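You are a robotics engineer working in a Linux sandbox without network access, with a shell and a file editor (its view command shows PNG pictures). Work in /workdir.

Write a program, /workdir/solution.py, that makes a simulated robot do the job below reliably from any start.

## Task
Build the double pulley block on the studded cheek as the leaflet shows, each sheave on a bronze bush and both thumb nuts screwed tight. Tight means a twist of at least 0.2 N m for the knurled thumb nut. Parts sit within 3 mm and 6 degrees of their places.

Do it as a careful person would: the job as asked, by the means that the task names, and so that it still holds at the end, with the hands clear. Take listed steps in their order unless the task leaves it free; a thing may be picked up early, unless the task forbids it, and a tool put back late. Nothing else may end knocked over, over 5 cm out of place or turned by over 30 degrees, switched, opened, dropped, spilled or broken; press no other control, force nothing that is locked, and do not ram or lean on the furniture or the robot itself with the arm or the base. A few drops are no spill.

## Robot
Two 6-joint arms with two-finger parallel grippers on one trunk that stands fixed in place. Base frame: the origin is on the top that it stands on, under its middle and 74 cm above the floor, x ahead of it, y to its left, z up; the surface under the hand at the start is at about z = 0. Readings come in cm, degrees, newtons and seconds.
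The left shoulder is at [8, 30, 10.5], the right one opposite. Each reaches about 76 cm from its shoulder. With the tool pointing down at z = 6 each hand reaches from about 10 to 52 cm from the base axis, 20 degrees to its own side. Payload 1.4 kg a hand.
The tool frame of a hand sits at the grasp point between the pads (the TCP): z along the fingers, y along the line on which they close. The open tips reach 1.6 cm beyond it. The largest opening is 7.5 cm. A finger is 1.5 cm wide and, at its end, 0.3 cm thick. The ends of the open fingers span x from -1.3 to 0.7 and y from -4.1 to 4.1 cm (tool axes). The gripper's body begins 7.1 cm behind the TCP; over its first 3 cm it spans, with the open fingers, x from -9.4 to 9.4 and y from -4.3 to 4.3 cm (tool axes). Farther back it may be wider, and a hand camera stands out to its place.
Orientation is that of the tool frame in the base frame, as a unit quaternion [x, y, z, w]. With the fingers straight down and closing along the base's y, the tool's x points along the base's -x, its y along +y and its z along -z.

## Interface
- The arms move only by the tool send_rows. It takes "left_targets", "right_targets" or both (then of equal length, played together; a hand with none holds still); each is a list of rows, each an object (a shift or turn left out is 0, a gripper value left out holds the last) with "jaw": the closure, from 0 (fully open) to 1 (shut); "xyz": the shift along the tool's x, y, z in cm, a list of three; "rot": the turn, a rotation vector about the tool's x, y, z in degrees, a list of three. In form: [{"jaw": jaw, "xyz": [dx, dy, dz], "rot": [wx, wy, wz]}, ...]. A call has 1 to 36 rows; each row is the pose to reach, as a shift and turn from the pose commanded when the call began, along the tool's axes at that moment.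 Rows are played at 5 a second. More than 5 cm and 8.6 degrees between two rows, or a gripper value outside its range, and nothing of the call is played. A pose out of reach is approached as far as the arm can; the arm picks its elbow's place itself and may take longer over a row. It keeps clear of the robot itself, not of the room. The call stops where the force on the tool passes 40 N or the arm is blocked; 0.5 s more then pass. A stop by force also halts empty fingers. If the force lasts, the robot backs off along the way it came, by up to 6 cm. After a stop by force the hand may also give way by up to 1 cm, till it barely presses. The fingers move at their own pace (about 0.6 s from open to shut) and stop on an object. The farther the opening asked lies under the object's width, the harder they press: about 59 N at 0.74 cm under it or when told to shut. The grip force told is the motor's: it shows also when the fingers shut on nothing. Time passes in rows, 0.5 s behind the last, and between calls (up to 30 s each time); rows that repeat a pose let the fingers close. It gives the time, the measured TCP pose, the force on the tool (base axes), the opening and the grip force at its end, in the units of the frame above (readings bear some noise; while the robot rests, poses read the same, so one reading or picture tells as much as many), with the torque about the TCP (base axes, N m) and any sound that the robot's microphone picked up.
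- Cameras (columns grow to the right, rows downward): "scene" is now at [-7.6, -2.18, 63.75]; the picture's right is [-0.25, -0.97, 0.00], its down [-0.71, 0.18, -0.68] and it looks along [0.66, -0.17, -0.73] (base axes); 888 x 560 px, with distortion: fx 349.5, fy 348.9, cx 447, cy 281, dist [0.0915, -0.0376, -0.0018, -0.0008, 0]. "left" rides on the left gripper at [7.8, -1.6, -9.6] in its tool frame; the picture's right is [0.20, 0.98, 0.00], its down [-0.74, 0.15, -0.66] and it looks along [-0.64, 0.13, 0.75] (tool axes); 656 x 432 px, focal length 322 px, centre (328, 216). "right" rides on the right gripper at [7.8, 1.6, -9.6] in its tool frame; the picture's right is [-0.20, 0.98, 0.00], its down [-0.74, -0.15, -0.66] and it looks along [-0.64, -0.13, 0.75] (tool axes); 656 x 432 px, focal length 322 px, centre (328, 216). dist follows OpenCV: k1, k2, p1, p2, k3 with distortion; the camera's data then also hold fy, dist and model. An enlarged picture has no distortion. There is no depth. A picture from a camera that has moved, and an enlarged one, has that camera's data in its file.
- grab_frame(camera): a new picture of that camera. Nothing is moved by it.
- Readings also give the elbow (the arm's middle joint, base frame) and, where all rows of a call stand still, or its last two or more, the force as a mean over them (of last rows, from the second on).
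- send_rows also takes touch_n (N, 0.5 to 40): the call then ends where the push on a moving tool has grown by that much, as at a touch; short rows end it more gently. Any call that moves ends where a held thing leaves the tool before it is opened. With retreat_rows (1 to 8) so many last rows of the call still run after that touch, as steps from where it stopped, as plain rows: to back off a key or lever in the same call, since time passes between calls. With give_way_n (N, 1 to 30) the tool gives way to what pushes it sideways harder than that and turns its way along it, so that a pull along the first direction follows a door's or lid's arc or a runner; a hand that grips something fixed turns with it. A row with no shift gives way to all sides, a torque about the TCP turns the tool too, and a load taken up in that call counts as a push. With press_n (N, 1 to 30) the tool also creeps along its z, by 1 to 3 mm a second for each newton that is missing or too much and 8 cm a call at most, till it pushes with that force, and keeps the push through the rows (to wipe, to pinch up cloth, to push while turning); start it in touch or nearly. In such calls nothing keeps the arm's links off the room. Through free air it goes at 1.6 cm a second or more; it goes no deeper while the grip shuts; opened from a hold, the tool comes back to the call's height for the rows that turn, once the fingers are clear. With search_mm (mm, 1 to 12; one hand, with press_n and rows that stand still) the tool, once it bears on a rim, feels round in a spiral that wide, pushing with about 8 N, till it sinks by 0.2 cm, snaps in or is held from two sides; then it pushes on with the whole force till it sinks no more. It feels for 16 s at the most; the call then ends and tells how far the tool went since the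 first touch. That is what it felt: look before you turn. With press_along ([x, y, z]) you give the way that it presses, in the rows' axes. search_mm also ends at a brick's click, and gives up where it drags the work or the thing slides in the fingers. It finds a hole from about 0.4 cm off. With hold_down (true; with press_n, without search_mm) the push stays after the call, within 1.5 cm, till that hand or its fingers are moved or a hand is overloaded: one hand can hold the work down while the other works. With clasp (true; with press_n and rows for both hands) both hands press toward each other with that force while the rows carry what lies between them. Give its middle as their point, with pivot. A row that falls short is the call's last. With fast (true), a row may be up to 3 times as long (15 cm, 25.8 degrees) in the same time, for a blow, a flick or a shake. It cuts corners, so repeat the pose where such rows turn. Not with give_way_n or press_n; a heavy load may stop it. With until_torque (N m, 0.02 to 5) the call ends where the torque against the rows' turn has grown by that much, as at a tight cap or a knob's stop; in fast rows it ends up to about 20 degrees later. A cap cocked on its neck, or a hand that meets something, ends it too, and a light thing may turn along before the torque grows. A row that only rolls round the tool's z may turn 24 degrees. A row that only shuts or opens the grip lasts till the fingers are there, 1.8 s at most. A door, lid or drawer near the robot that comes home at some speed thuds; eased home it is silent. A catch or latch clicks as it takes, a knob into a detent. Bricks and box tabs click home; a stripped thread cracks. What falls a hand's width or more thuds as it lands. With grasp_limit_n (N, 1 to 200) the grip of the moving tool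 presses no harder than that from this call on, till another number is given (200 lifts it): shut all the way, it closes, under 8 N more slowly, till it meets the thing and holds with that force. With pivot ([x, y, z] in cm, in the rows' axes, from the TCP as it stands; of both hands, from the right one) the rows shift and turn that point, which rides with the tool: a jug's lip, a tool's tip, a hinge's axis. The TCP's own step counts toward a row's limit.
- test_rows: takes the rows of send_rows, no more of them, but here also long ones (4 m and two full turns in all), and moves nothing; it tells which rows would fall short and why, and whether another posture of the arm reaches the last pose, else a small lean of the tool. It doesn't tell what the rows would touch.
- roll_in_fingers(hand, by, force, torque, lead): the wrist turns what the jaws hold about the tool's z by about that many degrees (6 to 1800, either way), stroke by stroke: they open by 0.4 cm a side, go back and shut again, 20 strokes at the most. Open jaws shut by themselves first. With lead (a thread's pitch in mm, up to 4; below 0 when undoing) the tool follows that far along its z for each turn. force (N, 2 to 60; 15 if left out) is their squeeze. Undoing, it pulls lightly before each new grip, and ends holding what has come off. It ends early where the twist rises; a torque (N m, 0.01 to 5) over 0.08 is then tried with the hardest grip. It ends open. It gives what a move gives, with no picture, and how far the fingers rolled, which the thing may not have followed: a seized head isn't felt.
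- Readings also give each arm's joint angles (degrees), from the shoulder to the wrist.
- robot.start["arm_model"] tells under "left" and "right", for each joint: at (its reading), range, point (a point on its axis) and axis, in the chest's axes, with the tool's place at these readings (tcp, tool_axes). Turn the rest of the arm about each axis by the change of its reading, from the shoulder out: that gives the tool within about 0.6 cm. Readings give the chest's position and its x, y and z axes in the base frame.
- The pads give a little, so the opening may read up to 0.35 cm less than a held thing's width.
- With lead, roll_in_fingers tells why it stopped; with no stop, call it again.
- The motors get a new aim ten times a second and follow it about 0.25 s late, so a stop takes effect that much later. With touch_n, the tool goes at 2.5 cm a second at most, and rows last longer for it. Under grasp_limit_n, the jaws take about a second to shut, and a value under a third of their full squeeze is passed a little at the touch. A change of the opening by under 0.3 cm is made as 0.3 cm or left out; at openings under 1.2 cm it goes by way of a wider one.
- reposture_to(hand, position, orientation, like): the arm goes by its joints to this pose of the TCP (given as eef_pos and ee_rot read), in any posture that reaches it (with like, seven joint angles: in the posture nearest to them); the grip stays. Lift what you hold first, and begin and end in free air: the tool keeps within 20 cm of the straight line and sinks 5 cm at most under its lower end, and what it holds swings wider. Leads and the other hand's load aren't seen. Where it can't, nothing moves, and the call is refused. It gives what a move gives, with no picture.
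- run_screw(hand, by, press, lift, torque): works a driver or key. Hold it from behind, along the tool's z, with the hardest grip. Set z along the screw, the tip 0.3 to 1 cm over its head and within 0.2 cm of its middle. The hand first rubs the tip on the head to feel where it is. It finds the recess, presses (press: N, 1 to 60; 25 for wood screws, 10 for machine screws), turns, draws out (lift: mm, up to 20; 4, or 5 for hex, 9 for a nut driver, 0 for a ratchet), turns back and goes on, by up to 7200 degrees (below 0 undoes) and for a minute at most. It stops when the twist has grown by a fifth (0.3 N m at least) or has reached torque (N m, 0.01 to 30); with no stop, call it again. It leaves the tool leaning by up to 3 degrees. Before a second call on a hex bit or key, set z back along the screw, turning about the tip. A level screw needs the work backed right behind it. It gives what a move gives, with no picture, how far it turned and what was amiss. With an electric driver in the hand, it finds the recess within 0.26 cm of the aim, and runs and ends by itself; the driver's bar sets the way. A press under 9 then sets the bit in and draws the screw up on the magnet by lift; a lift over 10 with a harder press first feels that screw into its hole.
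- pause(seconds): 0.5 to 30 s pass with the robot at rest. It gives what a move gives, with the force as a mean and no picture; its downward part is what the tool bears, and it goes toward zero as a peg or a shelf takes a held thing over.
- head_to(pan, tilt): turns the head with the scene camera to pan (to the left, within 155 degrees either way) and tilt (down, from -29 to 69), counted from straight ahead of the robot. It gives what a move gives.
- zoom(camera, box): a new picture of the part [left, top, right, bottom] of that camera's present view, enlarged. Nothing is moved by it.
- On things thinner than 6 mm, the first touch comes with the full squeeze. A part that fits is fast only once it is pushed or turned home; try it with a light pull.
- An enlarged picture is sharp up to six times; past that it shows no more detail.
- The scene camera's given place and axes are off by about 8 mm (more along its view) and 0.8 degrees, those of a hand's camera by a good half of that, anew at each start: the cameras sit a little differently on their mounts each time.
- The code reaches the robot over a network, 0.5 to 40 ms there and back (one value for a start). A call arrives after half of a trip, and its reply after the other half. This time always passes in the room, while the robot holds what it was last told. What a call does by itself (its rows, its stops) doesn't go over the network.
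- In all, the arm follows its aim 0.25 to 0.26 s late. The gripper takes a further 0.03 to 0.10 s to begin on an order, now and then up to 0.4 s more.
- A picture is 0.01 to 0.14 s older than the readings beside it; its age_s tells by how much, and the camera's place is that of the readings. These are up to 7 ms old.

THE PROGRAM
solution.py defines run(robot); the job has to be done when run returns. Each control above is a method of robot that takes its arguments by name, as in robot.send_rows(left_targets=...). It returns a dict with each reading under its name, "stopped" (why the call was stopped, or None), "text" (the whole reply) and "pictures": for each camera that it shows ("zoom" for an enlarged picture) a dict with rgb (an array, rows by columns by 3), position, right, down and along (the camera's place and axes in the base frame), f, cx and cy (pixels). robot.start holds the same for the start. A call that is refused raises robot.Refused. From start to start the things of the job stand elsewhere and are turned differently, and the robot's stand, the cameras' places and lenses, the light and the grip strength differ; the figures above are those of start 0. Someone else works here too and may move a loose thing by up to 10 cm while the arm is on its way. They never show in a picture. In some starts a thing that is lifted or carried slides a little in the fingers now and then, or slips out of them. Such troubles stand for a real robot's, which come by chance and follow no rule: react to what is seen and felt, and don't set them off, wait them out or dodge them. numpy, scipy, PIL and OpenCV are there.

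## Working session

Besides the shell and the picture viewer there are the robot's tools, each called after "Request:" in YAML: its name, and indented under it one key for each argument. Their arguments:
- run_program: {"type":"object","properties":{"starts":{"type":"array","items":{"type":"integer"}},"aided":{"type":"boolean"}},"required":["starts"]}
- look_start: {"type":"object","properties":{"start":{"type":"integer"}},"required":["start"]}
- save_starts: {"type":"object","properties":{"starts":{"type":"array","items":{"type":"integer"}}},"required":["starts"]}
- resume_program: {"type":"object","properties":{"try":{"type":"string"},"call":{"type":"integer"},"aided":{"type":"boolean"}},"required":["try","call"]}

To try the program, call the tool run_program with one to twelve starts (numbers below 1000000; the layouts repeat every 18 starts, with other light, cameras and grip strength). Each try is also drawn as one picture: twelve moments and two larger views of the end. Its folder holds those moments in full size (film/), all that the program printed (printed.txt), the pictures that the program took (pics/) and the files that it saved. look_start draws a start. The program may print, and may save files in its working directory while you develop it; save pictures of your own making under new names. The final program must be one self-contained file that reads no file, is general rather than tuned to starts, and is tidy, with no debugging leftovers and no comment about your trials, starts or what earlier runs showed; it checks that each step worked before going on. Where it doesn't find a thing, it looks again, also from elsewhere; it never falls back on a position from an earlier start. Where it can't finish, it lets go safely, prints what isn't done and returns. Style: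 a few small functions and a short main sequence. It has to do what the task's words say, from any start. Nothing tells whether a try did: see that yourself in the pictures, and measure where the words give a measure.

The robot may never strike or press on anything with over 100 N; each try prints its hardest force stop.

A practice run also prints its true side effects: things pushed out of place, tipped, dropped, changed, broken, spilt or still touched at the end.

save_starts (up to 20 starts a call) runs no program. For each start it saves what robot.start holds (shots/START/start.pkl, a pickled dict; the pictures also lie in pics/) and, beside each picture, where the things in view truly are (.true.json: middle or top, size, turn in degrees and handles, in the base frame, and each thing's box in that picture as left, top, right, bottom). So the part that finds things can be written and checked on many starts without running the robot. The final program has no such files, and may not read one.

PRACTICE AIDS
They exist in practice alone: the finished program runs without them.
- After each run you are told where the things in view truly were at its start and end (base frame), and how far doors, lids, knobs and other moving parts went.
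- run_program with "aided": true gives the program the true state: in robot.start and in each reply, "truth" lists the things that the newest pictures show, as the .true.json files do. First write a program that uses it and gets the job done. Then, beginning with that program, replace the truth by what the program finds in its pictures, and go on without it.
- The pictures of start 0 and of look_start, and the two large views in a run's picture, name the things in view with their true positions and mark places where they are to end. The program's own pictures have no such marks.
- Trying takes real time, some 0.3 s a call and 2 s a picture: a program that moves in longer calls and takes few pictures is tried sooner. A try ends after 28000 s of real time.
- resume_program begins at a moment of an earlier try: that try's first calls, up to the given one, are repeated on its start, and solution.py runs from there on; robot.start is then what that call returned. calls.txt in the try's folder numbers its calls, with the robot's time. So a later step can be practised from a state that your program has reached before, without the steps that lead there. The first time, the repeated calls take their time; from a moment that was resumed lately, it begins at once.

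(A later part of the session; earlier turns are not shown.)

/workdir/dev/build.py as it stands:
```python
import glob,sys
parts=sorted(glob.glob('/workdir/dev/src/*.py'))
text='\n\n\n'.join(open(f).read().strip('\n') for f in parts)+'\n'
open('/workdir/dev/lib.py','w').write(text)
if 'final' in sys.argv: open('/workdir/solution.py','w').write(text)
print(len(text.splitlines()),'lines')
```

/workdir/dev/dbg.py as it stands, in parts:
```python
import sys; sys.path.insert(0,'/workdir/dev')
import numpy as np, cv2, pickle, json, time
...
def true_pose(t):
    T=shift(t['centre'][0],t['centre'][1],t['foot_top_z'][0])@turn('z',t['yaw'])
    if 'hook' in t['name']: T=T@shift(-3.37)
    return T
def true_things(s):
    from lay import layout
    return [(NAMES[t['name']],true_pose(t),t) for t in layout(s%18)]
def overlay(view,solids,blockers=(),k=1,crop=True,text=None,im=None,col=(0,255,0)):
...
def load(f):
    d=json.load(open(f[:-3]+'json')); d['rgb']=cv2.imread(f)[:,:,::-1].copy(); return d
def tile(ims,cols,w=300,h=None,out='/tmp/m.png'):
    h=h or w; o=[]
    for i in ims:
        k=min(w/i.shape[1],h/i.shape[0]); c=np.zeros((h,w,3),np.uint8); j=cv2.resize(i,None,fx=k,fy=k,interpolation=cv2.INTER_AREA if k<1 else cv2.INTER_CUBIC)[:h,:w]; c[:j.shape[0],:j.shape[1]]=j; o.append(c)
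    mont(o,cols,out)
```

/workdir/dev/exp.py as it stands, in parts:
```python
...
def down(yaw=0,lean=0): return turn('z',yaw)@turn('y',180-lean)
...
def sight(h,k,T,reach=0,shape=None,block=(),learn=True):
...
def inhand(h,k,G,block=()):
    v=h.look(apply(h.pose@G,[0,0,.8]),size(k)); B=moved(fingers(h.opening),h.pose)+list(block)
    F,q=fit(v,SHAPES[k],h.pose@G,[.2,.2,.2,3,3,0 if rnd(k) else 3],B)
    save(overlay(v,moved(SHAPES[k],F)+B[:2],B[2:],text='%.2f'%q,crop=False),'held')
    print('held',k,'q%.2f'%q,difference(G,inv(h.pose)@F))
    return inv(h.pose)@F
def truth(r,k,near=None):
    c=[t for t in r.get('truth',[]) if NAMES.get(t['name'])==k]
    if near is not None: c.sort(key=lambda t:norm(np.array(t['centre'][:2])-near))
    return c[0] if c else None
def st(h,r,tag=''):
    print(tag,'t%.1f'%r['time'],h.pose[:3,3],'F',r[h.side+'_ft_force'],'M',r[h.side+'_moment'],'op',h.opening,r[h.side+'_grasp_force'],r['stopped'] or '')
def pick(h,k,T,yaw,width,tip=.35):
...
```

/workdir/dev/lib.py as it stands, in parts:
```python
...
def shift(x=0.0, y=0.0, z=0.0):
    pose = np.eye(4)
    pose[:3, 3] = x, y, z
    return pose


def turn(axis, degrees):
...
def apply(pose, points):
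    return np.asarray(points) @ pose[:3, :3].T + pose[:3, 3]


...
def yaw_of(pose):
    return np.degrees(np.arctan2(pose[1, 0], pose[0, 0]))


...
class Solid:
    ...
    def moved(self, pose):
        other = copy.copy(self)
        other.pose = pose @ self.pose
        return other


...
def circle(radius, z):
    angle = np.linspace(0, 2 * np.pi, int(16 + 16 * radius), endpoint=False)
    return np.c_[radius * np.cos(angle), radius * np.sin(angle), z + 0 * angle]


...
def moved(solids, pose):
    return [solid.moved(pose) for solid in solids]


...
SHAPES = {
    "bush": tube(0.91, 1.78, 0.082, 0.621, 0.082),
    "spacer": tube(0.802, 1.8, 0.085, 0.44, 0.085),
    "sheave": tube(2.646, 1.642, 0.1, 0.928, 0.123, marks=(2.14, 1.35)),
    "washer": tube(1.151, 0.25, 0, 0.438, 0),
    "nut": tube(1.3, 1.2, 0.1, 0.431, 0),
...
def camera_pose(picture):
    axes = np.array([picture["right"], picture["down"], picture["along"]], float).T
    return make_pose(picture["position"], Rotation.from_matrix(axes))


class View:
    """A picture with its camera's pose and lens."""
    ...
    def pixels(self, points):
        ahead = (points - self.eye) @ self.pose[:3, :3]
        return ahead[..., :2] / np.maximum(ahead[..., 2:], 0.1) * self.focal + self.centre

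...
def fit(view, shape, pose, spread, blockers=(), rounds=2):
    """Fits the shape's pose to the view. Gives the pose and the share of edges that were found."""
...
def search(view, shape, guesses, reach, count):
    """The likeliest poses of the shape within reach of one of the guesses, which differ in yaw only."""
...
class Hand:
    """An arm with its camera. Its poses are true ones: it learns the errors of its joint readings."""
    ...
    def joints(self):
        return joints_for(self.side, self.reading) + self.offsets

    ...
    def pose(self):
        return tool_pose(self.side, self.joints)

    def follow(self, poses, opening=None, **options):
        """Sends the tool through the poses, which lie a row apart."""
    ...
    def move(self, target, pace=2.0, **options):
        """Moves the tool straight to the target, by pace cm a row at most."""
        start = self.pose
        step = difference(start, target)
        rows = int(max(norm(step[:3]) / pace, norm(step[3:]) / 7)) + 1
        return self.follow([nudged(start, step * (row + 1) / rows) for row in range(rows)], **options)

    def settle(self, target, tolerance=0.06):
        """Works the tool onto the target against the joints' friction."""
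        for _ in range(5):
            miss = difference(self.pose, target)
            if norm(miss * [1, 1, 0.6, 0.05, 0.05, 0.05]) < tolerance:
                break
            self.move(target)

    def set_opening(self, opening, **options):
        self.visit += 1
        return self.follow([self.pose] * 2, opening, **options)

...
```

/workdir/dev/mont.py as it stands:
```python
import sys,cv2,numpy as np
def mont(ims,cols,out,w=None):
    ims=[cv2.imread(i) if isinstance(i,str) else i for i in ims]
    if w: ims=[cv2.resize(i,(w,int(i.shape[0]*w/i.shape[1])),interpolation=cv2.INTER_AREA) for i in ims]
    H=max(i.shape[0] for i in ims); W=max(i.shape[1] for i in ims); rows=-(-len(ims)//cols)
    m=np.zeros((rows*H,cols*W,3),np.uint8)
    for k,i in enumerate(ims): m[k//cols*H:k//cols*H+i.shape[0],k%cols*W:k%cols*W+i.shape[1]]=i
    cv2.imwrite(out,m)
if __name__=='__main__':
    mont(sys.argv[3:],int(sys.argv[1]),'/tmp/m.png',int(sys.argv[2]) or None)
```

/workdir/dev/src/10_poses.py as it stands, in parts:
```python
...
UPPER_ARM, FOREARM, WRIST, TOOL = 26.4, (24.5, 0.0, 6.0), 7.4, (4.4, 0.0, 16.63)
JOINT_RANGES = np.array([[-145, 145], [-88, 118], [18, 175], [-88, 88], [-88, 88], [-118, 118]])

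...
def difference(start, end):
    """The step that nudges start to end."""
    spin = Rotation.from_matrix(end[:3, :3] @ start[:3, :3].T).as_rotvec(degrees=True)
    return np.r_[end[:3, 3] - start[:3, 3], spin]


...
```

Request:
run_program:
  starts: [0]
  aided: true

```text
start 0: the program ran to its end; ended at 52 s after 32 calls; force stops 0; side effects: tackle nut1 is still touched; picture: runs/009_start0/film.png
truly, at the start (base frame, cm): studded cheek middle [29.1, -0.1, 3.9], turned 178.0 degrees; hook plate middle [31.5, -37.9, 2.2], turned -90.0 degrees; top cheek middle [40.7, -35.3, 2.2], turned -90.0 degrees; bronze bush middle [19.9, -7.0, 0.9], turned 19.0 degrees; rope sheave middle [38.5, -13.8, 0.8], turned -9.0 degrees; steel spacer middle [51.5, -24.3, 0.9], turned -141.0 degrees; steel spacer middle [25.6, 9.7, 0.9], turned 48.0 degrees; bronze bush middle [51.7, 5.1, 0.9], turned 147.0 degrees; rope sheave middle [42.2, 29.6, 0.8], turned -131.0 degrees; steel spacer middle [42.1, 3.0, 0.9], turned -108.0 degrees; steel spacer middle [36.2, -7.0, 0.9], turned 90.0 degrees; thick washer middle [46.5, -7.0, 2.3], turned -90.0 degrees; thick washer middle [47.1, -10.9, 0.9], turned -89.0 degrees; knurled thumb nut middle [20.9, -14.1, 0.6], turned -69.0 degrees; knurled thumb nut middle [42.5, -23.1, 0.6], turned 21.0 degrees; pulley leaflet middle [65.8, -8.9, 13.3], turned -90.0 degrees
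truly, at the end (base frame, cm): studded cheek middle [29.1, -0.1, 3.9], turned 177.0 degrees; hook plate middle [31.5, -37.9, 2.2], turned -90.0 degrees; top cheek middle [40.7, -35.3, 2.2], turned -90.0 degrees; bronze bush middle [19.9, -7.0, 0.9], turned 19.0 degrees; rope sheave middle [38.5, -13.8, 0.8], turned -9.0 degrees; steel spacer middle [51.5, -24.3, 0.9], turned -141.0 degrees; steel spacer middle [25.6, 9.7, 0.9], turned 48.0 degrees; bronze bush middle [51.7, 5.1, 0.9], turned 147.0 degrees; rope sheave middle [42.2, 29.6, 0.8], turned -131.0 degrees; steel spacer middle [42.1, 3.0, 0.9], turned -108.0 degrees; steel spacer middle [36.2, -7.0, 0.9], turned 90.0 degrees; thick washer middle [46.5, -7.0, 2.3], turned -90.0 degrees; thick washer middle [47.1, -10.9, 0.9], turned -89.0 degrees; knurled thumb nut middle [33.8, -0.3, 7.6], turned -167.0 degrees; knurled thumb nut middle [42.5, -23.1, 0.6], turned 21.0 degrees; pulley leaflet middle [65.8, -8.9, 13.3], turned -90.0 degrees
at grasp [-0.04  0.03 -0.04  0.09  0.01  0.18]
shut t9.2 [ 20.6  -14.17   1.76] F [-1.8, -0.2, 1.4] M [0.04, 0.0, -0.01] op 2.34 58.6 
lift t10.1 [ 20.57 -14.31   4.35] F [-1.3, -0.2, -2.1] M [0.07, -0.02, -0.01] op 2.34 59.0 
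held nut q0.64 [-0.05  0.07 -0.02 -0.46  0.4  -0.01]
see cheek q0.81 [ 0.08  0.11  0.05 -0.14  0.23 -1.78] off [-0.    0.53 -0.65  0.45 -0.   -0.12]
see cheek q0.77 [ 0.06  0.   -0.01 -0.16  0.24 -0.22] off [-0.    0.47 -0.62  0.37 -0.03 -0.23]
held nut q0.64 [-0.04 -0.    0.05 -0.16 -0.38  0.01]
miss [-0.05  0.01 -0.03 -0.09  0.04 -0.  ]
down t19.9 [33.92 -0.32  9.84] F [3.9, 4.3, 1.3] M [-0.04, 0.0, 0.04] op 2.34 58.8 
  nut bottom [-4.75 -0.04  8.09] 
down t20.7 [33.89 -0.32  9.62] F [2.5, 2.6, 0.8] M [-0.03, 0.0, 0.01] op 2.34 58.9 
  nut bottom [-4.72 -0.03  7.87] 
down t21.4 [33.88 -0.3   9.41] F [1.9, 2.6, -0.1] M [-0.02, 0.02, 0.0] op 2.34 59.5 
  nut bottom [-4.71 -0.05  7.66] 
down t22.2 [33.96 -0.29  9.14] F [2.7, 2.5, 1.4] M [-0.06, 0.01, -0.05] op 2.34 58.7 
  nut bottom [-4.8  -0.07  7.39] 
down t22.9 [33.94 -0.28  9.05] F [0.9, 1.7, -0.5] M [-0.03, 0.03, 0.01] op 2.34 59.2 
  nut bottom [-4.78 -0.09  7.3 ]  of: [120.0, -120.0]
chest position: [0.01, 0.02, 10.48]
chest axes: [[1.0, 0.0, 0.0], [0.0, 1.0, 0.0], [0.0, 0.0, 1.0]]
head pan, tilt: [-14.5, 47.0]
held nut q0.61 [ 0.04  0.   -0.04  0.17  0.38 -0.01]
see cheek q0.80 [-0.06  0.07  0.01 -0.1   0.21 -0.02] off [-0.    0.48 -0.64  0.32 -0.05 -0.17]
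  nut bottom [-4.76  0.02  7.32]
roll t51.4 [34.24 -0.75  8.11] F [-0.8, -0.5, 0.0] M [0.02, -0.02, 0.04] op 2.56 11.9 the arm has no room for the strokes
time: 51.4
left_eef_pos: [39.74, 29.63, 11.66]
left_ee_rot: [0.0, 1.0, -0.002, -0.006]
left_ft_force: [0.8, -0.5, -0.3]
left_moment: [-0.01, -0.02, 0.0]
left_opening: 7.49
left_grasp_force: 0.0
left_joint angles: [0.4, 25.2, 0.0, 75.8, 79.7, 89.8, 0.4]
left_elbow: [19.19, 29.9, 34.39]
right_eef_pos: [34.11, -0.83, 8.14]
right_ee_rot: [0.624, 0.782, 0.002, 0.003]
right_ft_force: [-0.8, -0.5, 0.0]
right_moment: [0.02, -0.02, 0.04]
right_opening: 2.56
right_grasp_force: 11.9
right_joint angles: [40.7, 24.7, 0.0, 84.3, 70.7, 90.3, 117.8]
right_elbow: [15.91, -21.48, 34.5]
chest position: [0.01, 0.
see cheek q0.67 [ 0.19 -0.5  -0.05 -0.04  0.04  2.67] off [-0.    0.53 -0.74  0.35 -0.01  2.52]
[  -4.81    0.32    8.17  144.24 -107.35   -0.52]
{'name': 'knurled thumb nut', 'centre': [33.8, -0.3, 7.6], 'size': [2.6, 2.6, 1.2], 'yaw': -167.0, 'tilt': 0, 'foot_top_z': [7.0, 8.2]}
```

```bash
cd /workdir; head -c 1500 runs/009_start0/printed.txt; cat runs/009_start0/calls.txt | cut -c1-150 | tail -22; cat > dev/tl.py <<'E'
import sys; sys.path.insert(0,'/workdir/dev')
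from dbg import *
ims=[]
for f in sys.argv[4:]:
    im=cv2.imread(f); k=im.shape[1]/int(sys.argv[2]); t=f.split('/')[-1][:-4]
    cv2.putText(im,t,(3,im.shape[0]-6),0,.4*k,(0,0,0),max(1,int(3*k))); cv2.putText(im,t,(3,im.shape[0]-6),0,.4*k,(0,255,255),max(1,int(k))); ims.append(im)
tile(ims,int(sys.argv[1]),int(sys.argv[2]),int(sys.argv[3]))
E
python3 dev/tl.py 4 440 300 runs/009_start0/d0*.jpg
```

```text
[-0.29  0.36 -0.01  0.09 -0.51  0.32]
see nut q0.71 [-0.16 -0.35 -0.01 -0.09 -0.01 -0.  ] off [ 0.   -0.08 -0.09  0.72 -0.19 -0.  ]
see nut q0.60 [-0.07  0.24 -0.01 -0.07 -0.09 -0.1 ] off [-0.   -0.09 -0.09  0.64  0.04 -0.11]
at grasp [-0.04  0.03 -0.04  0.09  0.01  0.18]
shut t9.2 [ 20.6  -14.17   1.76] F [-1.8, -0.2, 1.4] M [0.04, 0.0, -0.01] op 2.34 58.6 
lift t10.1 [ 20.57 -14.31   4.35] F [-1.3, -0.2, -2.1] M [0.07, -0.02, -0.01] op 2.34 59.0 
held nut q0.64 [-0.05  0.07 -0.02 -0.46  0.4  -0.01]
see cheek q0.81 [ 0.08  0.11  0.05 -0.14  0.23 -1.78] off [-0.    0.53 -0.65  0.45 -0.   -0.12]
see cheek q0.77 [ 0.06  0.   -0.01 -0.16  0.24 -0.22] off [-0.    0.47 -0.62  0.37 -0.03 -0.23]
held nut q0.64 [-0.04 -0.    0.05 -0.16 -0.38  0.01]
miss [-0.05  0.01 -0.03 -0.09  0.04 -0.  ]
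down t19.9 [33.92 -0.32  9.84] F [3.9, 4.3, 1.3] M [-0.04, 0.0, 0.04] op 2.34 58.8 
  nut bottom [-4.75 -0.04  8.09] 
down t20.7 [33.89 -0.32  9.62] F [2.5, 2.6, 0.8] M [-0.03, 0.0, 0.01] op 2.34 58.9 
  nut bottom [-4.72 -0.03  7.87] 
down t21.4 [33.88 -0.3   9.41] F [1.9, 2.6, -0.1] M [-0.02, 0.02, 0.0] op 2.34 59.5 
  nut bottom [-4.71 -0.05  7.66] 
down t22.2 [33.96 -0.29  9.14] F [2.7, 2.5, 1.4] M [-0.06, 0.01, -0.05] op 2.34 58.7 
  nut bottom [-4.8  -0.07  7.39] 
down t22.9 [33.94 -0.28  9.05] F [0.9, 1.7, -0.5] M [-0.03, 0.03, 0.01] op 2.34 59.2 
  nut bottom [-4.78 -0.09  7.3 ]  of: [120.0, -120.0]
chest position: [0.01, 0.02, 10.48]
chest axes: [[1.0, 0.0, 0.0], [0.0, 1.0, 0.0], [0.0, 0.11 10.1 s zoom
12 11.6 s send_rows
13 13.8 s send_rows
14 13.8 s zoom
15 14.9 s send_rows
16 14.9 s zoom
17 15.1 s zoom
18 16.0 s send_rows
19 16.7 s send_rows
20 17.7 s send_rows
21 18.4 s send_rows
22 19.2 s send_rows
23 19.9 s send_rows
24 20.7 s send_rows
25 21.4 s send_rows
26 22.2 s send_rows
27 22.9 s send_rows
28 23.0 s zoom
29 23.2 s zoom
30 51.4 s roll_in_fingers
31 51.4 s zoom
32 52.0 s grab_frame
```

View /tmp/m.png

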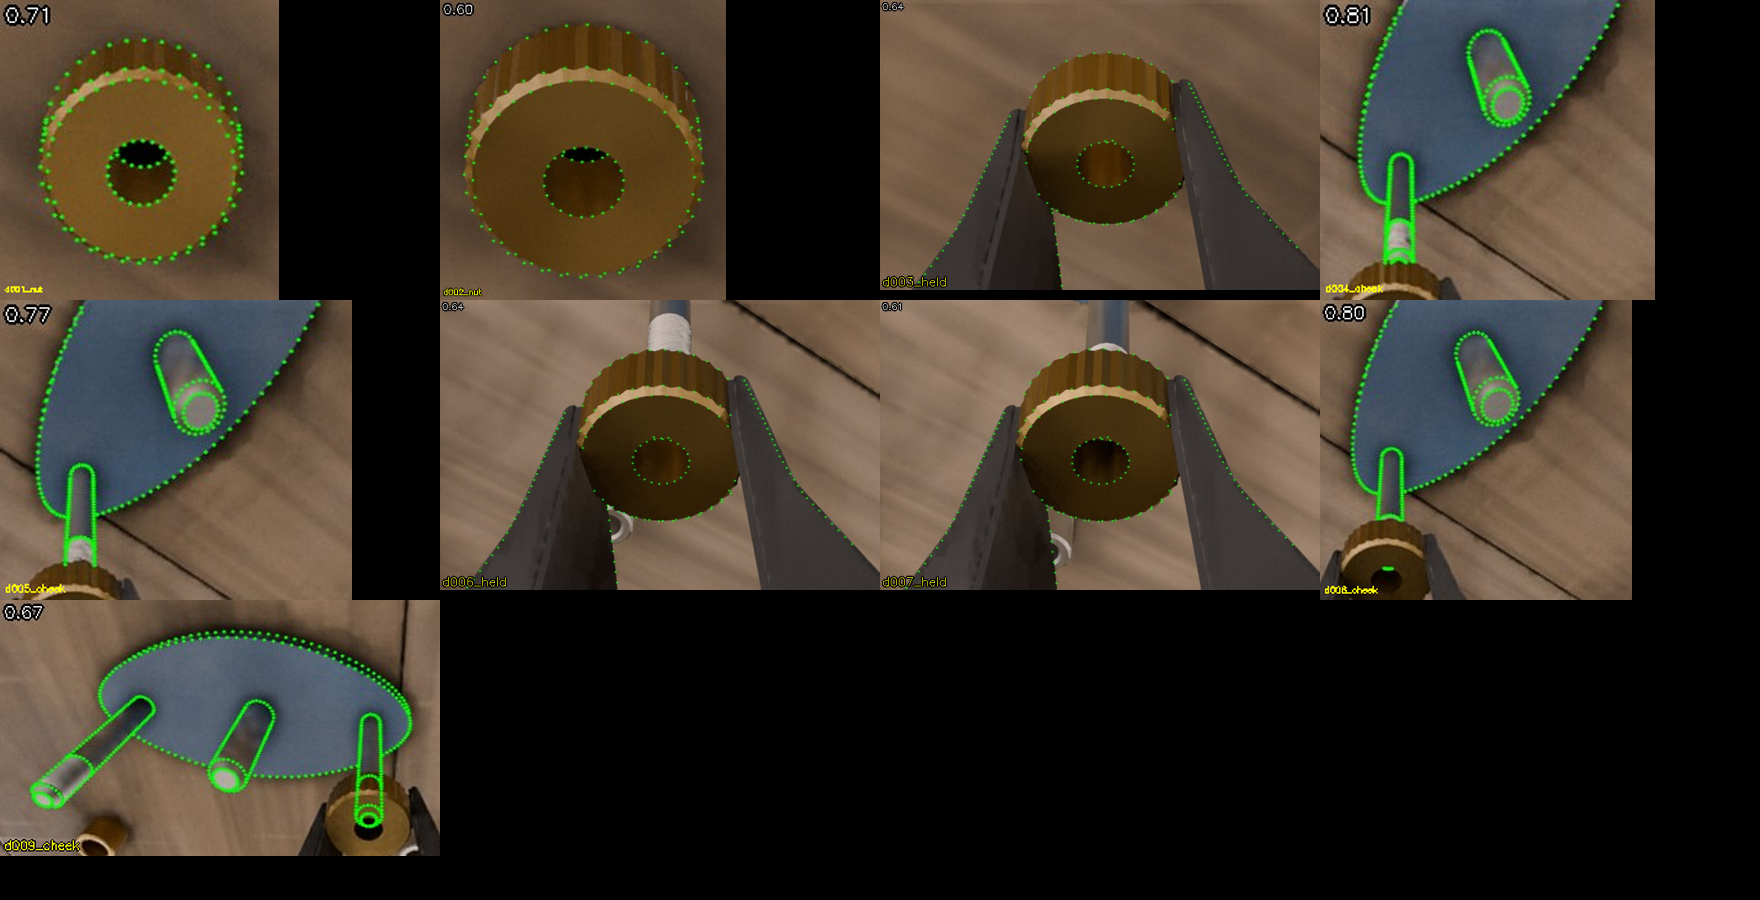

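```bash
cd /workdir; cat > solution.py <<'E'
import sys; sys.path.insert(0,'/workdir/dev')
from exp import *
def run(robot):
    t0=time.time()
    h=Hand(robot,'right')
    C=true_pose(truth(robot.start,'cheek')); T=true_pose(truth(robot.start,'nut',[21,-14]))
    rel=pick(h,'nut',T,45,2.6,.3)
    h.move(shift(z=11-h.pose[2,3])@h.pose)
    sg=1 if apply(C,[1,0,0])[1]<C[1,3] else -1
    def over(C,z,roll):
        P=apply(C,[STUD_X*sg,0,z]); sw=np.degrees(np.arctan2(P[1]+30,P[0]-6)); R=down(sw+roll)
        return shift(*(P-apply(R,rel[:3,3])))@R
    h.move(over(C,STUD_TOP+2,100),3)
    held=lambda:moved(SHAPES['nut'],h.pose@rel)
    C,F=sight(h,'cheek',C,1.5,block=held())
    h.move(over(F,STUD_TOP+.5,100)); C,F=sight(h,'cheek',C,block=held()); rel=inhand(h,'nut',rel)
    h.settle(over(F,STUD_TOP+.3,100),.04)
    z=7.3
    r=h.move(over(F,z-.1,100),.5); st(h,r,'down'); print(h.joints)
    for i in range(26):
        z0=apply(h.pose@rel,[0,0,0])[2]
        r=h.follow([over(F,z-.125*k*8/360,100-8*k) for k in range(1,26)],until_torque=.3); st(h,r,'turn%d'%i); z-=.125*200/360
        roll=h.joints[5]
        h.set_opening(3.6)
        if r['stopped'] or i%3==0: print(truth(robot.grab_frame(camera='right'),'nut',C[:2,3]),truth(robot.grab_frame(camera='scene'),'cheek'),'z',z,roll,time.time()-t0)
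        if r['stopped']: print(r['text'][:200]); break
        h.follow([over(F,z,-100+8*k) for k in range(1,26)])
        C,F=sight(h,'cheek',C,block=held())
        h.settle(over(F,z,100),.08)
        h.set_opening(0,grasp_limit_n=20)
    h.move(shift(z=3)@h.pose)
E
```

```text
(no output)
```

Request:
run_program:
  starts: [0]
  aided: true

```text
start 0: the program crashed; ended at 132 s after 84 calls; force stops 0; side effects: none; picture: runs/010_start0/film.png
truly, at the start (base frame, cm): studded cheek middle [29.1, -0.1, 3.9], turned 178.0 degrees; hook plate middle [31.5, -37.9, 2.2], turned -90.0 degrees; top cheek middle [40.7, -35.3, 2.2], turned -90.0 degrees; bronze bush middle [19.9, -7.0, 0.9], turned 19.0 degrees; rope sheave middle [38.5, -13.8, 0.8], turned -9.0 degrees; steel spacer middle [51.5, -24.3, 0.9], turned -141.0 degrees; steel spacer middle [25.6, 9.7, 0.9], turned 48.0 degrees; bronze bush middle [51.7, 5.1, 0.9], turned 147.0 degrees; rope sheave middle [42.2, 29.6, 0.8], turned -131.0 degrees; steel spacer middle [42.1, 3.0, 0.9], turned -108.0 degrees; steel spacer middle [36.2, -7.0, 0.9], turned 90.0 degrees; thick washer middle [46.5, -7.0, 2.3], turned -90.0 degrees; thick washer middle [47.1, -10.9, 0.9], turned -89.0 degrees; knurled thumb nut middle [20.9, -14.1, 0.6], turned -69.0 degrees; knurled thumb nut middle [42.5, -23.1, 0.6], turned 21.0 degrees; pulley leaflet middle [65.8, -8.9, 13.3], turned -90.0 degrees
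truly, at the end (base frame, cm): studded cheek middle [29.8, 3.0, 3.9], turned 162.0 degrees; hook plate middle [31.5, -37.9, 2.2], turned -90.0 degrees; bronze bush middle [19.9, -7.0, 0.9], turned 19.0 degrees; rope sheave middle [38.5, -13.8, 0.8], turned -9.0 degrees; steel spacer middle [25.6, 9.7, 0.9], turned 48.0 degrees; bronze bush middle [51.7, 5.1, 0.9], turned 147.0 degrees; rope sheave middle [42.2, 29.6, 0.8], turned -131.0 degrees; steel spacer middle [42.1, 3.0, 0.9], turned -108.0 degrees; steel spacer middle [36.2, -7.0, 0.9], turned 90.0 degrees; knurled thumb nut middle [34.2, 1.6, 7.2], turned 103.0 degrees; knurled thumb nut middle [42.5, -23.1, 0.6], turned 21.0 degrees; pulley leaflet middle [65.8, -8.9, 13.3], turned -90.0 degrees
0.9, 7.5], 'size': [2.6, 2.6, 1.2], 'yaw': -165.0, 'tilt': 0, 'foot_top_z': [6.9, 8.1]} {'name': 'studded cheek', 'centre': [29.6, 0.9, 3.9], 'size': [12.8, 5.9, 7.7], 'yaw': 157.0, 'tilt': 0, 'foot_top_z': [0.0, 7.7]} z 7.230555555555555 -93.49212882778217 26.706359148025513
see cheek q0.40 [-0.15 -0.01 -0.08  0.67  1.91 -3.99] off [-0.    0.35 -0.47  0.28  0.04  0.13]
turn1 t46.8 [33.85 -1.07  8.65] F [7.1, 5.1, 2.5] M [-0.06, 0.18, 0.07] op 2.52 16.6 
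see cheek q0.43 [ 0.1  -0.18  0.17  1.46  1.98 -3.51] off [-0.    0.35 -0.47  0.28  0.04  0.13]
turn2 t64.0 [33.79 -1.36  8.87] F [-0.2, 0.1, -0.2] M [0.07, 0.08, 0.08] op 2.38 15.9 
see cheek q0.43 [ 0.2  -0.26  0.32 -1.83 -1.13 -3.83] off [-0.    0.35 -0.47  0.28  0.04  0.13]
turn3 t82.0 [33.76 -1.95  9.23] F [-2.0, -1.9, 0.9] M [-0.07, -0.09, 0.08] op 2.48 16.9 
{'name': 'knurled thumb nut', 'centre': [33.7, -2.2, 7.3], 'size': [2.6, 2.6, 1.2], 'yaw': -48.0, 'tilt': 0, 'foot_top_z': [6.7, 7.9]} {'name': 'studded cheek', 'centre': [29.7, 0.4, 3.9], 'size': [12.8, 5.9, 7.7], 'yaw': 147.0, 'tilt': 0, 'foot_top_z': [0.0, 7.7]} z 7.022222222222221 -93.49758431094592 58.71401882171631
see cheek q0.36 [-0.25  0.22  0.46  5.25  5.   -4.88] off [-0.    0.35 -0.47  0.28  0.04  0.13]
turn4 t98.0 [33.72 -2.34  8.59] F [3.6, 3.3, 2.5] M [0.01, 0.0, 0.09] op 2.38 17.3 
see cheek q0.29 [ 0.61  0.4   0.54  0.6  -3.44 -2.61] off [-0.    0.35 -0.47  0.28  0.04  0.13]
turn5 t118.3 [33.35 -1.92  9.5 ] F [3.7, 2.7, 3.6] M [-0.04, -0.08, 0.05] op 0.0 0.1 
see cheek q0.27 [-0.99  0.23 -0.32  0.22  1.12  3.37] off [-0.    0.35 -0.47  0.28  0.04  0.13]
Traceback (most recent call last):
  File "solution.py", line 22, in run
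    r=h.follow([over(F,z-.125*k*8/360,100-8*k) for k in range(1,26)],until_torque=.3); st(h,r,'turn%d'%i); z-=.125*200/360
  File "/workdir/dev/lib.py", line 457, in follow
    reply = self.note(self.robot.send_rows(**{self.side + "_targets": rows}, **options))
                      ~~~~~~~~~~~~~~~~~~~~^^^^^^^^^^^^^^^^^^^^^^^^^^^^^^^^^^^^^^^^^^^^^
Refused: row 1 steps farther than a row can; nothing moved
```

```bash
cd /workdir; cut -c1-330 runs/010_start0/printed.txt | sed -e "s/'name': //g; s/'size': [^]]*\], //g" | tail -n +10
```

```text
down t23.9 [34.14 -0.59  9.34] F [3.1, 3.8, 2.8] M [-0.08, 0.01, 0.04] op 2.3 59.5 
[ 52.47  28.71  75.7  -15.02  -0.03  94.05]
turn0 t29.4 [34.   -0.75  8.61] F [-0.5, -1.6, 0.0] M [0.01, 0.06, 0.06] op 2.3 59.4 
{'knurled thumb nut', 'centre': [33.9, -0.9, 7.5], 'yaw': -165.0, 'tilt': 0, 'foot_top_z': [6.9, 8.1]} {'studded cheek', 'centre': [29.6, 0.9, 3.9], 'yaw': 157.0, 'tilt': 0, 'foot_top_z': [0.0, 7.7]} z 7.230555555555555 -93.49212882778217 26.706359148025513
see cheek q0.40 [-0.15 -0.01 -0.08  0.67  1.91 -3.99] off [-0.    0.35 -0.47  0.28  0.04  0.13]
turn1 t46.8 [33.85 -1.07  8.65] F [7.1, 5.1, 2.5] M [-0.06, 0.18, 0.07] op 2.52 16.6 
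see cheek q0.43 [ 0.1  -0.18  0.17  1.46  1.98 -3.51] off [-0.    0.35 -0.47  0.28  0.04  0.13]
turn2 t64.0 [33.79 -1.36  8.87] F [-0.2, 0.1, -0.2] M [0.07, 0.08, 0.08] op 2.38 15.9 
see cheek q0.43 [ 0.2  -0.26  0.32 -1.83 -1.13 -3.83] off [-0.    0.35 -0.47  0.28  0.04  0.13]
turn3 t82.0 [33.76 -1.95  9.23] F [-2.0, -1.9, 0.9] M [-0.07, -0.09, 0.08] op 2.48 16.9 
{'knurled thumb nut', 'centre': [33.7, -2.2, 7.3], 'yaw': -48.0, 'tilt': 0, 'foot_top_z': [6.7, 7.9]} {'studded cheek', 'centre': [29.7, 0.4, 3.9], 'yaw': 147.0, 'tilt': 0, 'foot_top_z': [0.0, 7.7]} z 7.022222222222221 -93.49758431094592 58.71401882171631
see cheek q0.36 [-0.25  0.22  0.46  5.25  5.   -4.88] off [-0.    0.35 -0.47  0.28  0.04  0.13]
turn4 t98.0 [33.72 -2.34  8.59] F [3.6, 3.3, 2.5] M [0.01, 0.0, 0.09] op 2.38 17.3 
see cheek q0.29 [ 0.61  0.4   0.54  0.6  -3.44 -2.61] off [-0.    0.35 -0.47  0.28  0.04  0.13]
turn5 t118.3 [33.35 -1.92  9.5 ] F [3.7, 2.7, 3.6] M [-0.04, -0.08, 0.05] op 0.0 0.1 
see cheek q0.27 [-0.99  0.23 -0.32  0.22  1.12  3.37] off [-0.    0.35 -0.47  0.28  0.04  0.13]
Traceback (most recent call last):
  File "solution.py", line 22, in run
    r=h.follow([over(F,z-.125*k*8/360,100-8*k) for k in range(1,26)],until_torque=.3); st(h,r,'turn%d'%i); z-=.125*200/360
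  File "/workdir/dev/lib.py", line 457, in follow
    reply = self.note(self.robot.send_rows(**{self.side + "_targets": rows}, **options))
                      ~~~~~~~~~~~~~~~~~~~~^^^^^^^^^^^^^^^^^^^^^^^^^^^^^^^^^^^^^^^^^^^^^
Refused: row 1 steps farther than a row can; nothing moved
```

```bash
cd /workdir; cat > solution.py <<'E'
import sys; sys.path.insert(0,'/workdir/dev')
from exp import *
def run(robot):
    t0=time.time()
    h=Hand(robot,'right')
    C=true_pose(truth(robot.start,'cheek'))
    G=lambda C,z: shift(*C[:2,3],z)@down(45)
    h.move(shift(z=13-h.pose[2,3])@h.pose); h.move(G(C,13),3,opening=3.5)
    C,F=sight(h,'cheek',C,2); h.move(G(F,8)); C,F=sight(h,'cheek',C); h.settle(G(F,5.8))
    st(h,robot.pause(seconds=1),'before')
    r=h.set_opening(0); st(h,r,'shut'); rel=inv(h.pose)@F
    h.move(shift(z=3)@h.pose);  st(h,robot.pause(seconds=1),'lift')
    D=shift(17,2)@turn('z',yaw_of(C)+70)
    h.move(shift(z=3)@D@inv(rel)); rel=inhand(h,'cheek',rel); h.settle(shift(z=.5)@D@inv(rel)); h.move(shift(z=-.1)@D@inv(rel),.5)
    h.set_opening(3.5); h.move(shift(z=7)@h.pose)
    print(truth(robot.grab_frame(camera='scene'),'cheek'),time.time()-t0)
E
```

```text
(no output)
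```

Request:
run_program:
  starts: [0]
  aided: true

```text
start 0: the program ran to its end; ended at 25 s after 24 calls; force stops 0; side effects: none; picture: runs/011_start0/film.png
truly, at the start (base frame, cm): studded cheek middle [29.1, -0.1, 3.9], turned 178.0 degrees; hook plate middle [31.5, -37.9, 2.2], turned -90.0 degrees; top cheek middle [40.7, -35.3, 2.2], turned -90.0 degrees; bronze bush middle [19.9, -7.0, 0.9], turned 19.0 degrees; rope sheave middle [38.5, -13.8, 0.8], turned -9.0 degrees; steel spacer middle [51.5, -24.3, 0.9], turned -141.0 degrees; steel spacer middle [25.6, 9.7, 0.9], turned 48.0 degrees; bronze bush middle [51.7, 5.1, 0.9], turned 147.0 degrees; rope sheave middle [42.2, 29.6, 0.8], turned -131.0 degrees; steel spacer middle [42.1, 3.0, 0.9], turned -108.0 degrees; steel spacer middle [36.2, -7.0, 0.9], turned 90.0 degrees; thick washer middle [46.5, -7.0, 2.3], turned -90.0 degrees; thick washer middle [47.1, -10.9, 0.9], turned -89.0 degrees; knurled thumb nut middle [20.9, -14.1, 0.6], turned -69.0 degrees; knurled thumb nut middle [42.5, -23.1, 0.6], turned 21.0 degrees; pulley leaflet middle [65.8, -8.9, 13.3], turned -90.0 degrees
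truly, at the end (base frame, cm): studded cheek middle [16.9, 2.0, 3.9], turned -112.0 degrees; bronze bush middle [19.9, -7.0, 0.9], turned 19.0 degrees; steel spacer middle [51.5, -24.3, 0.9], turned -141.0 degrees; steel spacer middle [25.6, 9.7, 0.9], turned 48.0 degrees; bronze bush middle [51.7, 5.1, 0.9], turned 147.0 degrees; rope sheave middle [42.2, 29.6, 0.8], turned -131.0 degrees; knurled thumb nut middle [20.9, -14.1, 0.6], turned -69.0 degrees
see cheek q0.75 [ 0.13  0.03  0.    0.   -0.05 -1.49] off [ 0.    0.17  0.08 -0.24 -0.29  0.01]
see cheek q0.73 [-0.09  0.06 -0.03 -0.    0.02  0.01] off [-0.    0.13  0.09 -0.19 -0.22 -0.05]
before t11.5 [29.14  0.04  5.89] F [2.9, 2.2, 1.1] M [-0.01, 0.02, 0.0] op 3.49 0.1 
shut t12.7 [29.1   0.02  5.98] F [0.3, -1.4, 0.2] M [0.09, 0.02, 0.03] op 1.12 59.0 
lift t15.2 [29.26 -0.04  8.17] F [-3.3, -3.1, -5.0] M [0.01, -0.01, 0.01] op 1.12 58.9 
held cheek q0.75 [-0.08  0.04  0.02 -0.03  0.23 -0.  ]
{'name': 'studded cheek', 'centre': [16.9, 2.0, 3.9], 'size': [12.8, 5.9, 7.7], 'yaw': -112.0, 'tilt': 0, 'foot_top_z': [0.0, 7.7]} 17.548426389694214
```

```bash
cd /workdir
cat > dev/t2.py <<'E'
from dbg import *
def rect(v,o,ax,ay,xr,yr,k=50):
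    X,Y=np.meshgrid(np.arange(xr[0],xr[1],1/k),np.arange(yr[1],yr[0],-1/k))
    im=cv2.remap(v.rgb[:,:,::-1].copy(),v.pixels(o+X[...,None]*ax+Y[...,None]*ay).astype(np.float32),None,cv2.INTER_CUBIC)
    for x in range(int(np.ceil(xr[0])),int(xr[1])+1):
        for y in range(int(np.ceil(yr[0])),int(yr[1])+1):
            cv2.circle(im,(int((x-xr[0])*k),int((yr[1]-y)*k)),2 if x%5==0 and y%5==0 or x==0 or y==0 else 0,(0,255,0),-1)
    return im
V=lambda d:View(d,camera_pose(d))
if __name__=='__main__':
    o=pickle.load(open('runs/008_start0/fing.pkl','rb')); ims=[]
    e=o[2]; print(e.keys()); ims.append(rect(V(e['zoom']),e['p']+e['R'][:,1]*1.5*np.sign(e['R'][2,1]),e['R'][:,2],e['R'][:,0],(-24,2.),(-12,11),24))
    e=o[3]; ims.append(rect(V(e['zoom']),e['p']-e['R'][:,0]*2,e['R'][:,2],e['R'][:,1],(-24,2.),(-9,9),24))
    l=pickle.load(open('runs/008_start0/log.pkl','rb')); l7=pickle.load(open('runs/007_start0/log.pkl','rb'))
    TH=true_things(0); T=[t for k,t,_ in TH if k=='hook plate'][0]
    for d in (l[1]['wide'],l7[8]['views'][0][2]):
        v=V(d); g=search(v,SHAPES['hook plate'],[T],3,1)[0]; F,q=fit(v,SHAPES['hook plate'],g,[.3,.3,.3,2,2,2]); print(q)
        ims.append(rect(v,apply(F,[0,0,.8 if len(ims)==2 else -1]),F[:3,0],F[:3,1],(-10,15.),(-7,16),24))
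    mont(ims,2,'/tmp/m.png')
E
python3 dev/t2.py; python3 - <<'E'
import sys; sys.path.insert(0,'/workdir/dev')
from dbg import *
for s in range(18):
    TH=true_things(s); L=[t for k,t,_ in TH if k=='leaflet'][0]; H=[t for k,t,_ in TH if k=='hook plate'][0]; P=[t for k,t,_ in TH if k=='top cheek'][0]
    W=sorted([(inv(L)@t,x) for k,t,x in TH if k=='washer'],key=lambda a:a[0][0,3])
    print(s,'L',L[:2,3],round(yaw_of(L)),'H in L',(inv(L)@H)[:2,3],round(yaw_of(inv(L)@H)),'P in H',(inv(H)@P)[:2,3],round(yaw_of(inv(H)@P)),'W',[(w[:2,3].round(1).tolist(),x['centre'][2],x['tilt']) for w,x in W])
E
```

```text
dict_keys(['p', 'R', 'open', 'zoom', 'z2', 'own'])
0.7472624182701111
0.7824591994285583
0 L [65.8 -8.9] -90 H in L [ 25.63 -34.3 ] 0 P in H [0.77 9.2 ] 0 W [([-1.9, -19.3], 2.3, 0), ([2.0, -18.7], 0.9, 0)]
1 L [62.3  0.8] -41 H in L [ 18.84 -34.03] -1 P in H [1.06 8.69] -3 W [([-7.8, -17.6], 2.3, 0), ([-1.8, -18.1], 2.3, 0)]
2 L [62.2  7.4] -43 H in L [ 24.68 -33.62] -2 P in H [0.68 9.19] 0 W [([-0.7, -18.3], 0.9, 0), ([3.6, -17.8], 2.3, 0)]
3 L [66.2  1.5] -89 H in L [ 25.42 -35.15] -1 P in H [0.77 9.2 ] 0 W [([-0.2, -19.0], 0.9, 0), ([4.2, -19.8], 2.3, 0)]
4 L [ 56.  -10.9] -92 H in L [ 19.65 -28.83] 2 P in H [0.77 9.2 ] 0 W [([-8.3, -14.8], 2.3, 0), ([-2.4, -14.6], 2.3, 0)]
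5 L [62.7  2.4] -91 H in L [ 37.75 -29.59] 0 P in H [0.33 8.25] 1 W [([9.7, -16.0], 2.3, 0), ([15.7, -15.9], 2.3, 0)]
6 L [66.4 -9.6] -91 H in L [ 25.71 -33.16] 1 P in H [0.57 7.9 ] 0 W [([-0.4, -20.5], 0.9, 0), ([3.7, -19.8], 2.3, 0)]
7 L [56.7 15. ] -44 H in L [ 29.48 -34.67] -1 P in H [0.75 9.12] 0 W [([2.2, -19.3], 2.3, 0), ([6.8, -18.9], 1.6, 43)]
8 L [64.3  6. ] -46 H in L [ 23.94 -32.82] 1 P in H [1.11 8.34] 1 W [([2.1, -18.1], 2.3, 0)]
9 L [58.7 -1.1] -46 H in L [ 27.91 -33.74] 1 P in H [0.61 8.13] 4 W [([1.8, -18.6], 0.9, 0), ([6.0, -19.1], 2.3, 0)]
10 L [60.2 10.2] -45 H in L [ 19.12 -32.89] -1 P in H [0.67 8.86] 1 W [([-8.3, -18.2], 2.3, 0), ([-4.1, -18.5], 0.9, 0)]
11 L [ 65.4 -10.8] -91 H in L [ 24.32 -33.48] 1 P in H [1.17 7.7 ] 1 W [([-1.6, -18.8], 0.9, 0), ([2.5, -18.9], 2.3, 0)]
12 L [60.2 -9.8] -90 H in L [ 19.73 -33.7 ] 0 P in H [0.77 9.2 ] 0 W [([-7.8, -18.7], 2.3, 0), ([-1.8, -18.7], 2.3, 0)]
13 L [ 65.6 -14.6] -91 H in L [ 20.52 -33.75] 1 P in H [0.67 8.5 ] 1 W [([-7.3, -19.2], 2.3, 0), ([-1.3, -19.1], 2.3, 0)]
14 L [ 60.7 -42.5] -89 H in L [ 16.46 -33.22] -4 P in H [0.35 7.95] 3 W [([-9.4, -18.8], 1.6, 45), ([-4.8, -19.1], 2.3, 0)]
15 L [ 65.5 -10.1] -89 H in L [ 23.83 -34.42] -1 P in H [0.77 9.2 ] 0 W [([-3.4, -18.9], 2.3, 0), ([2.6, -19.0], 2.3, 0)]
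16 L [ 62.9 -19. ] -86 H in L [ 13.3  -32.41] -4 P in H [0.77 9.2 ] 0 W [([-11.0, -15.4], 0.9, 0), ([-7.1, -16.0], 2.3, 0)]
17 L [57.9 13.2] -44 H in L [ 22.34 -34.19] -1 P in H [0.75 9.26] 0 W [([-4.9, -18.7], 2.3, 0), ([1.1, -18.8], 2.3, 0)]
```

View /tmp/m.png

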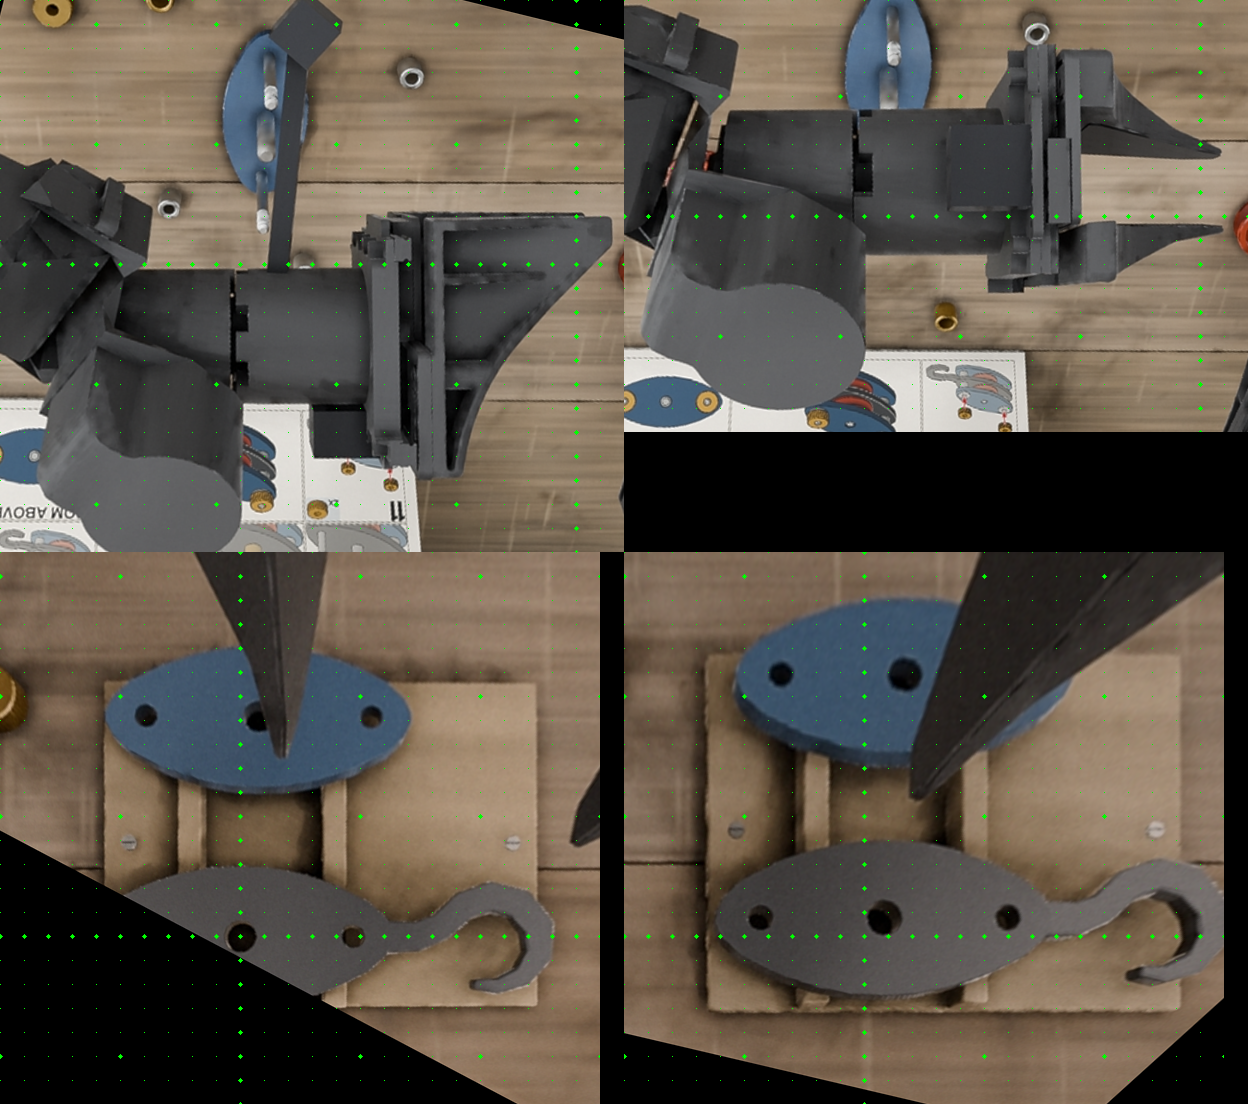

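```bash
cd /workdir; sed -i 's/\[18, 175\], \[-88, 88\], \[-88, 88\]/[18, 175], [-178, -2], [-88, 88]/' dev/src/10_poses.py; python3 dev/build.py; cat > dev/t3.py <<'E'
from t2 import *
l7=pickle.load(open('runs/007_start0/log.pkl','rb')); TH=true_things(0); W=[t for k,t,_ in TH if k=='washer' and t[2,3]>2][0]
ims=[]
for i,e in enumerate(l7):
    for nm,P,d in e['views'][1:]:
        if nm.startswith('thi') and P[2]>2:
            v=V(d); g=search(v,SHAPES['washer'],[W],2,1)[0]; F,q=fit(v,SHAPES['washer'],g,[.3,.3,.3,2,2,0]); print(i,q,difference(W,F))
            w=V(e['views'][0][2]); ims.append(rect(w,apply(F,[0,0,-1.4]),F[:3,0],F[:3,1],(-4,10.),(-4,4),40)); ims.append(overlay(v,moved(SHAPES['washer'],F),crop=False))
tile(ims[:8],2,560,340)
E
python3 dev/t3.py; ls runs/004_start7/pics | head -30
```

```text
503 lines
5 0.7925940752029419 [-0.47 -0.35 -0.32  0.55  0.65 -0.  ]
6 0.7099581360816956 [ 0.11 -0.98 -0.38 -0.78  0.7   0.  ]
000_left.json
000_left.png
000_right.json
000_right.png
000_scene.json
000_scene.png
001_zoom.json
001_zoom.png
```

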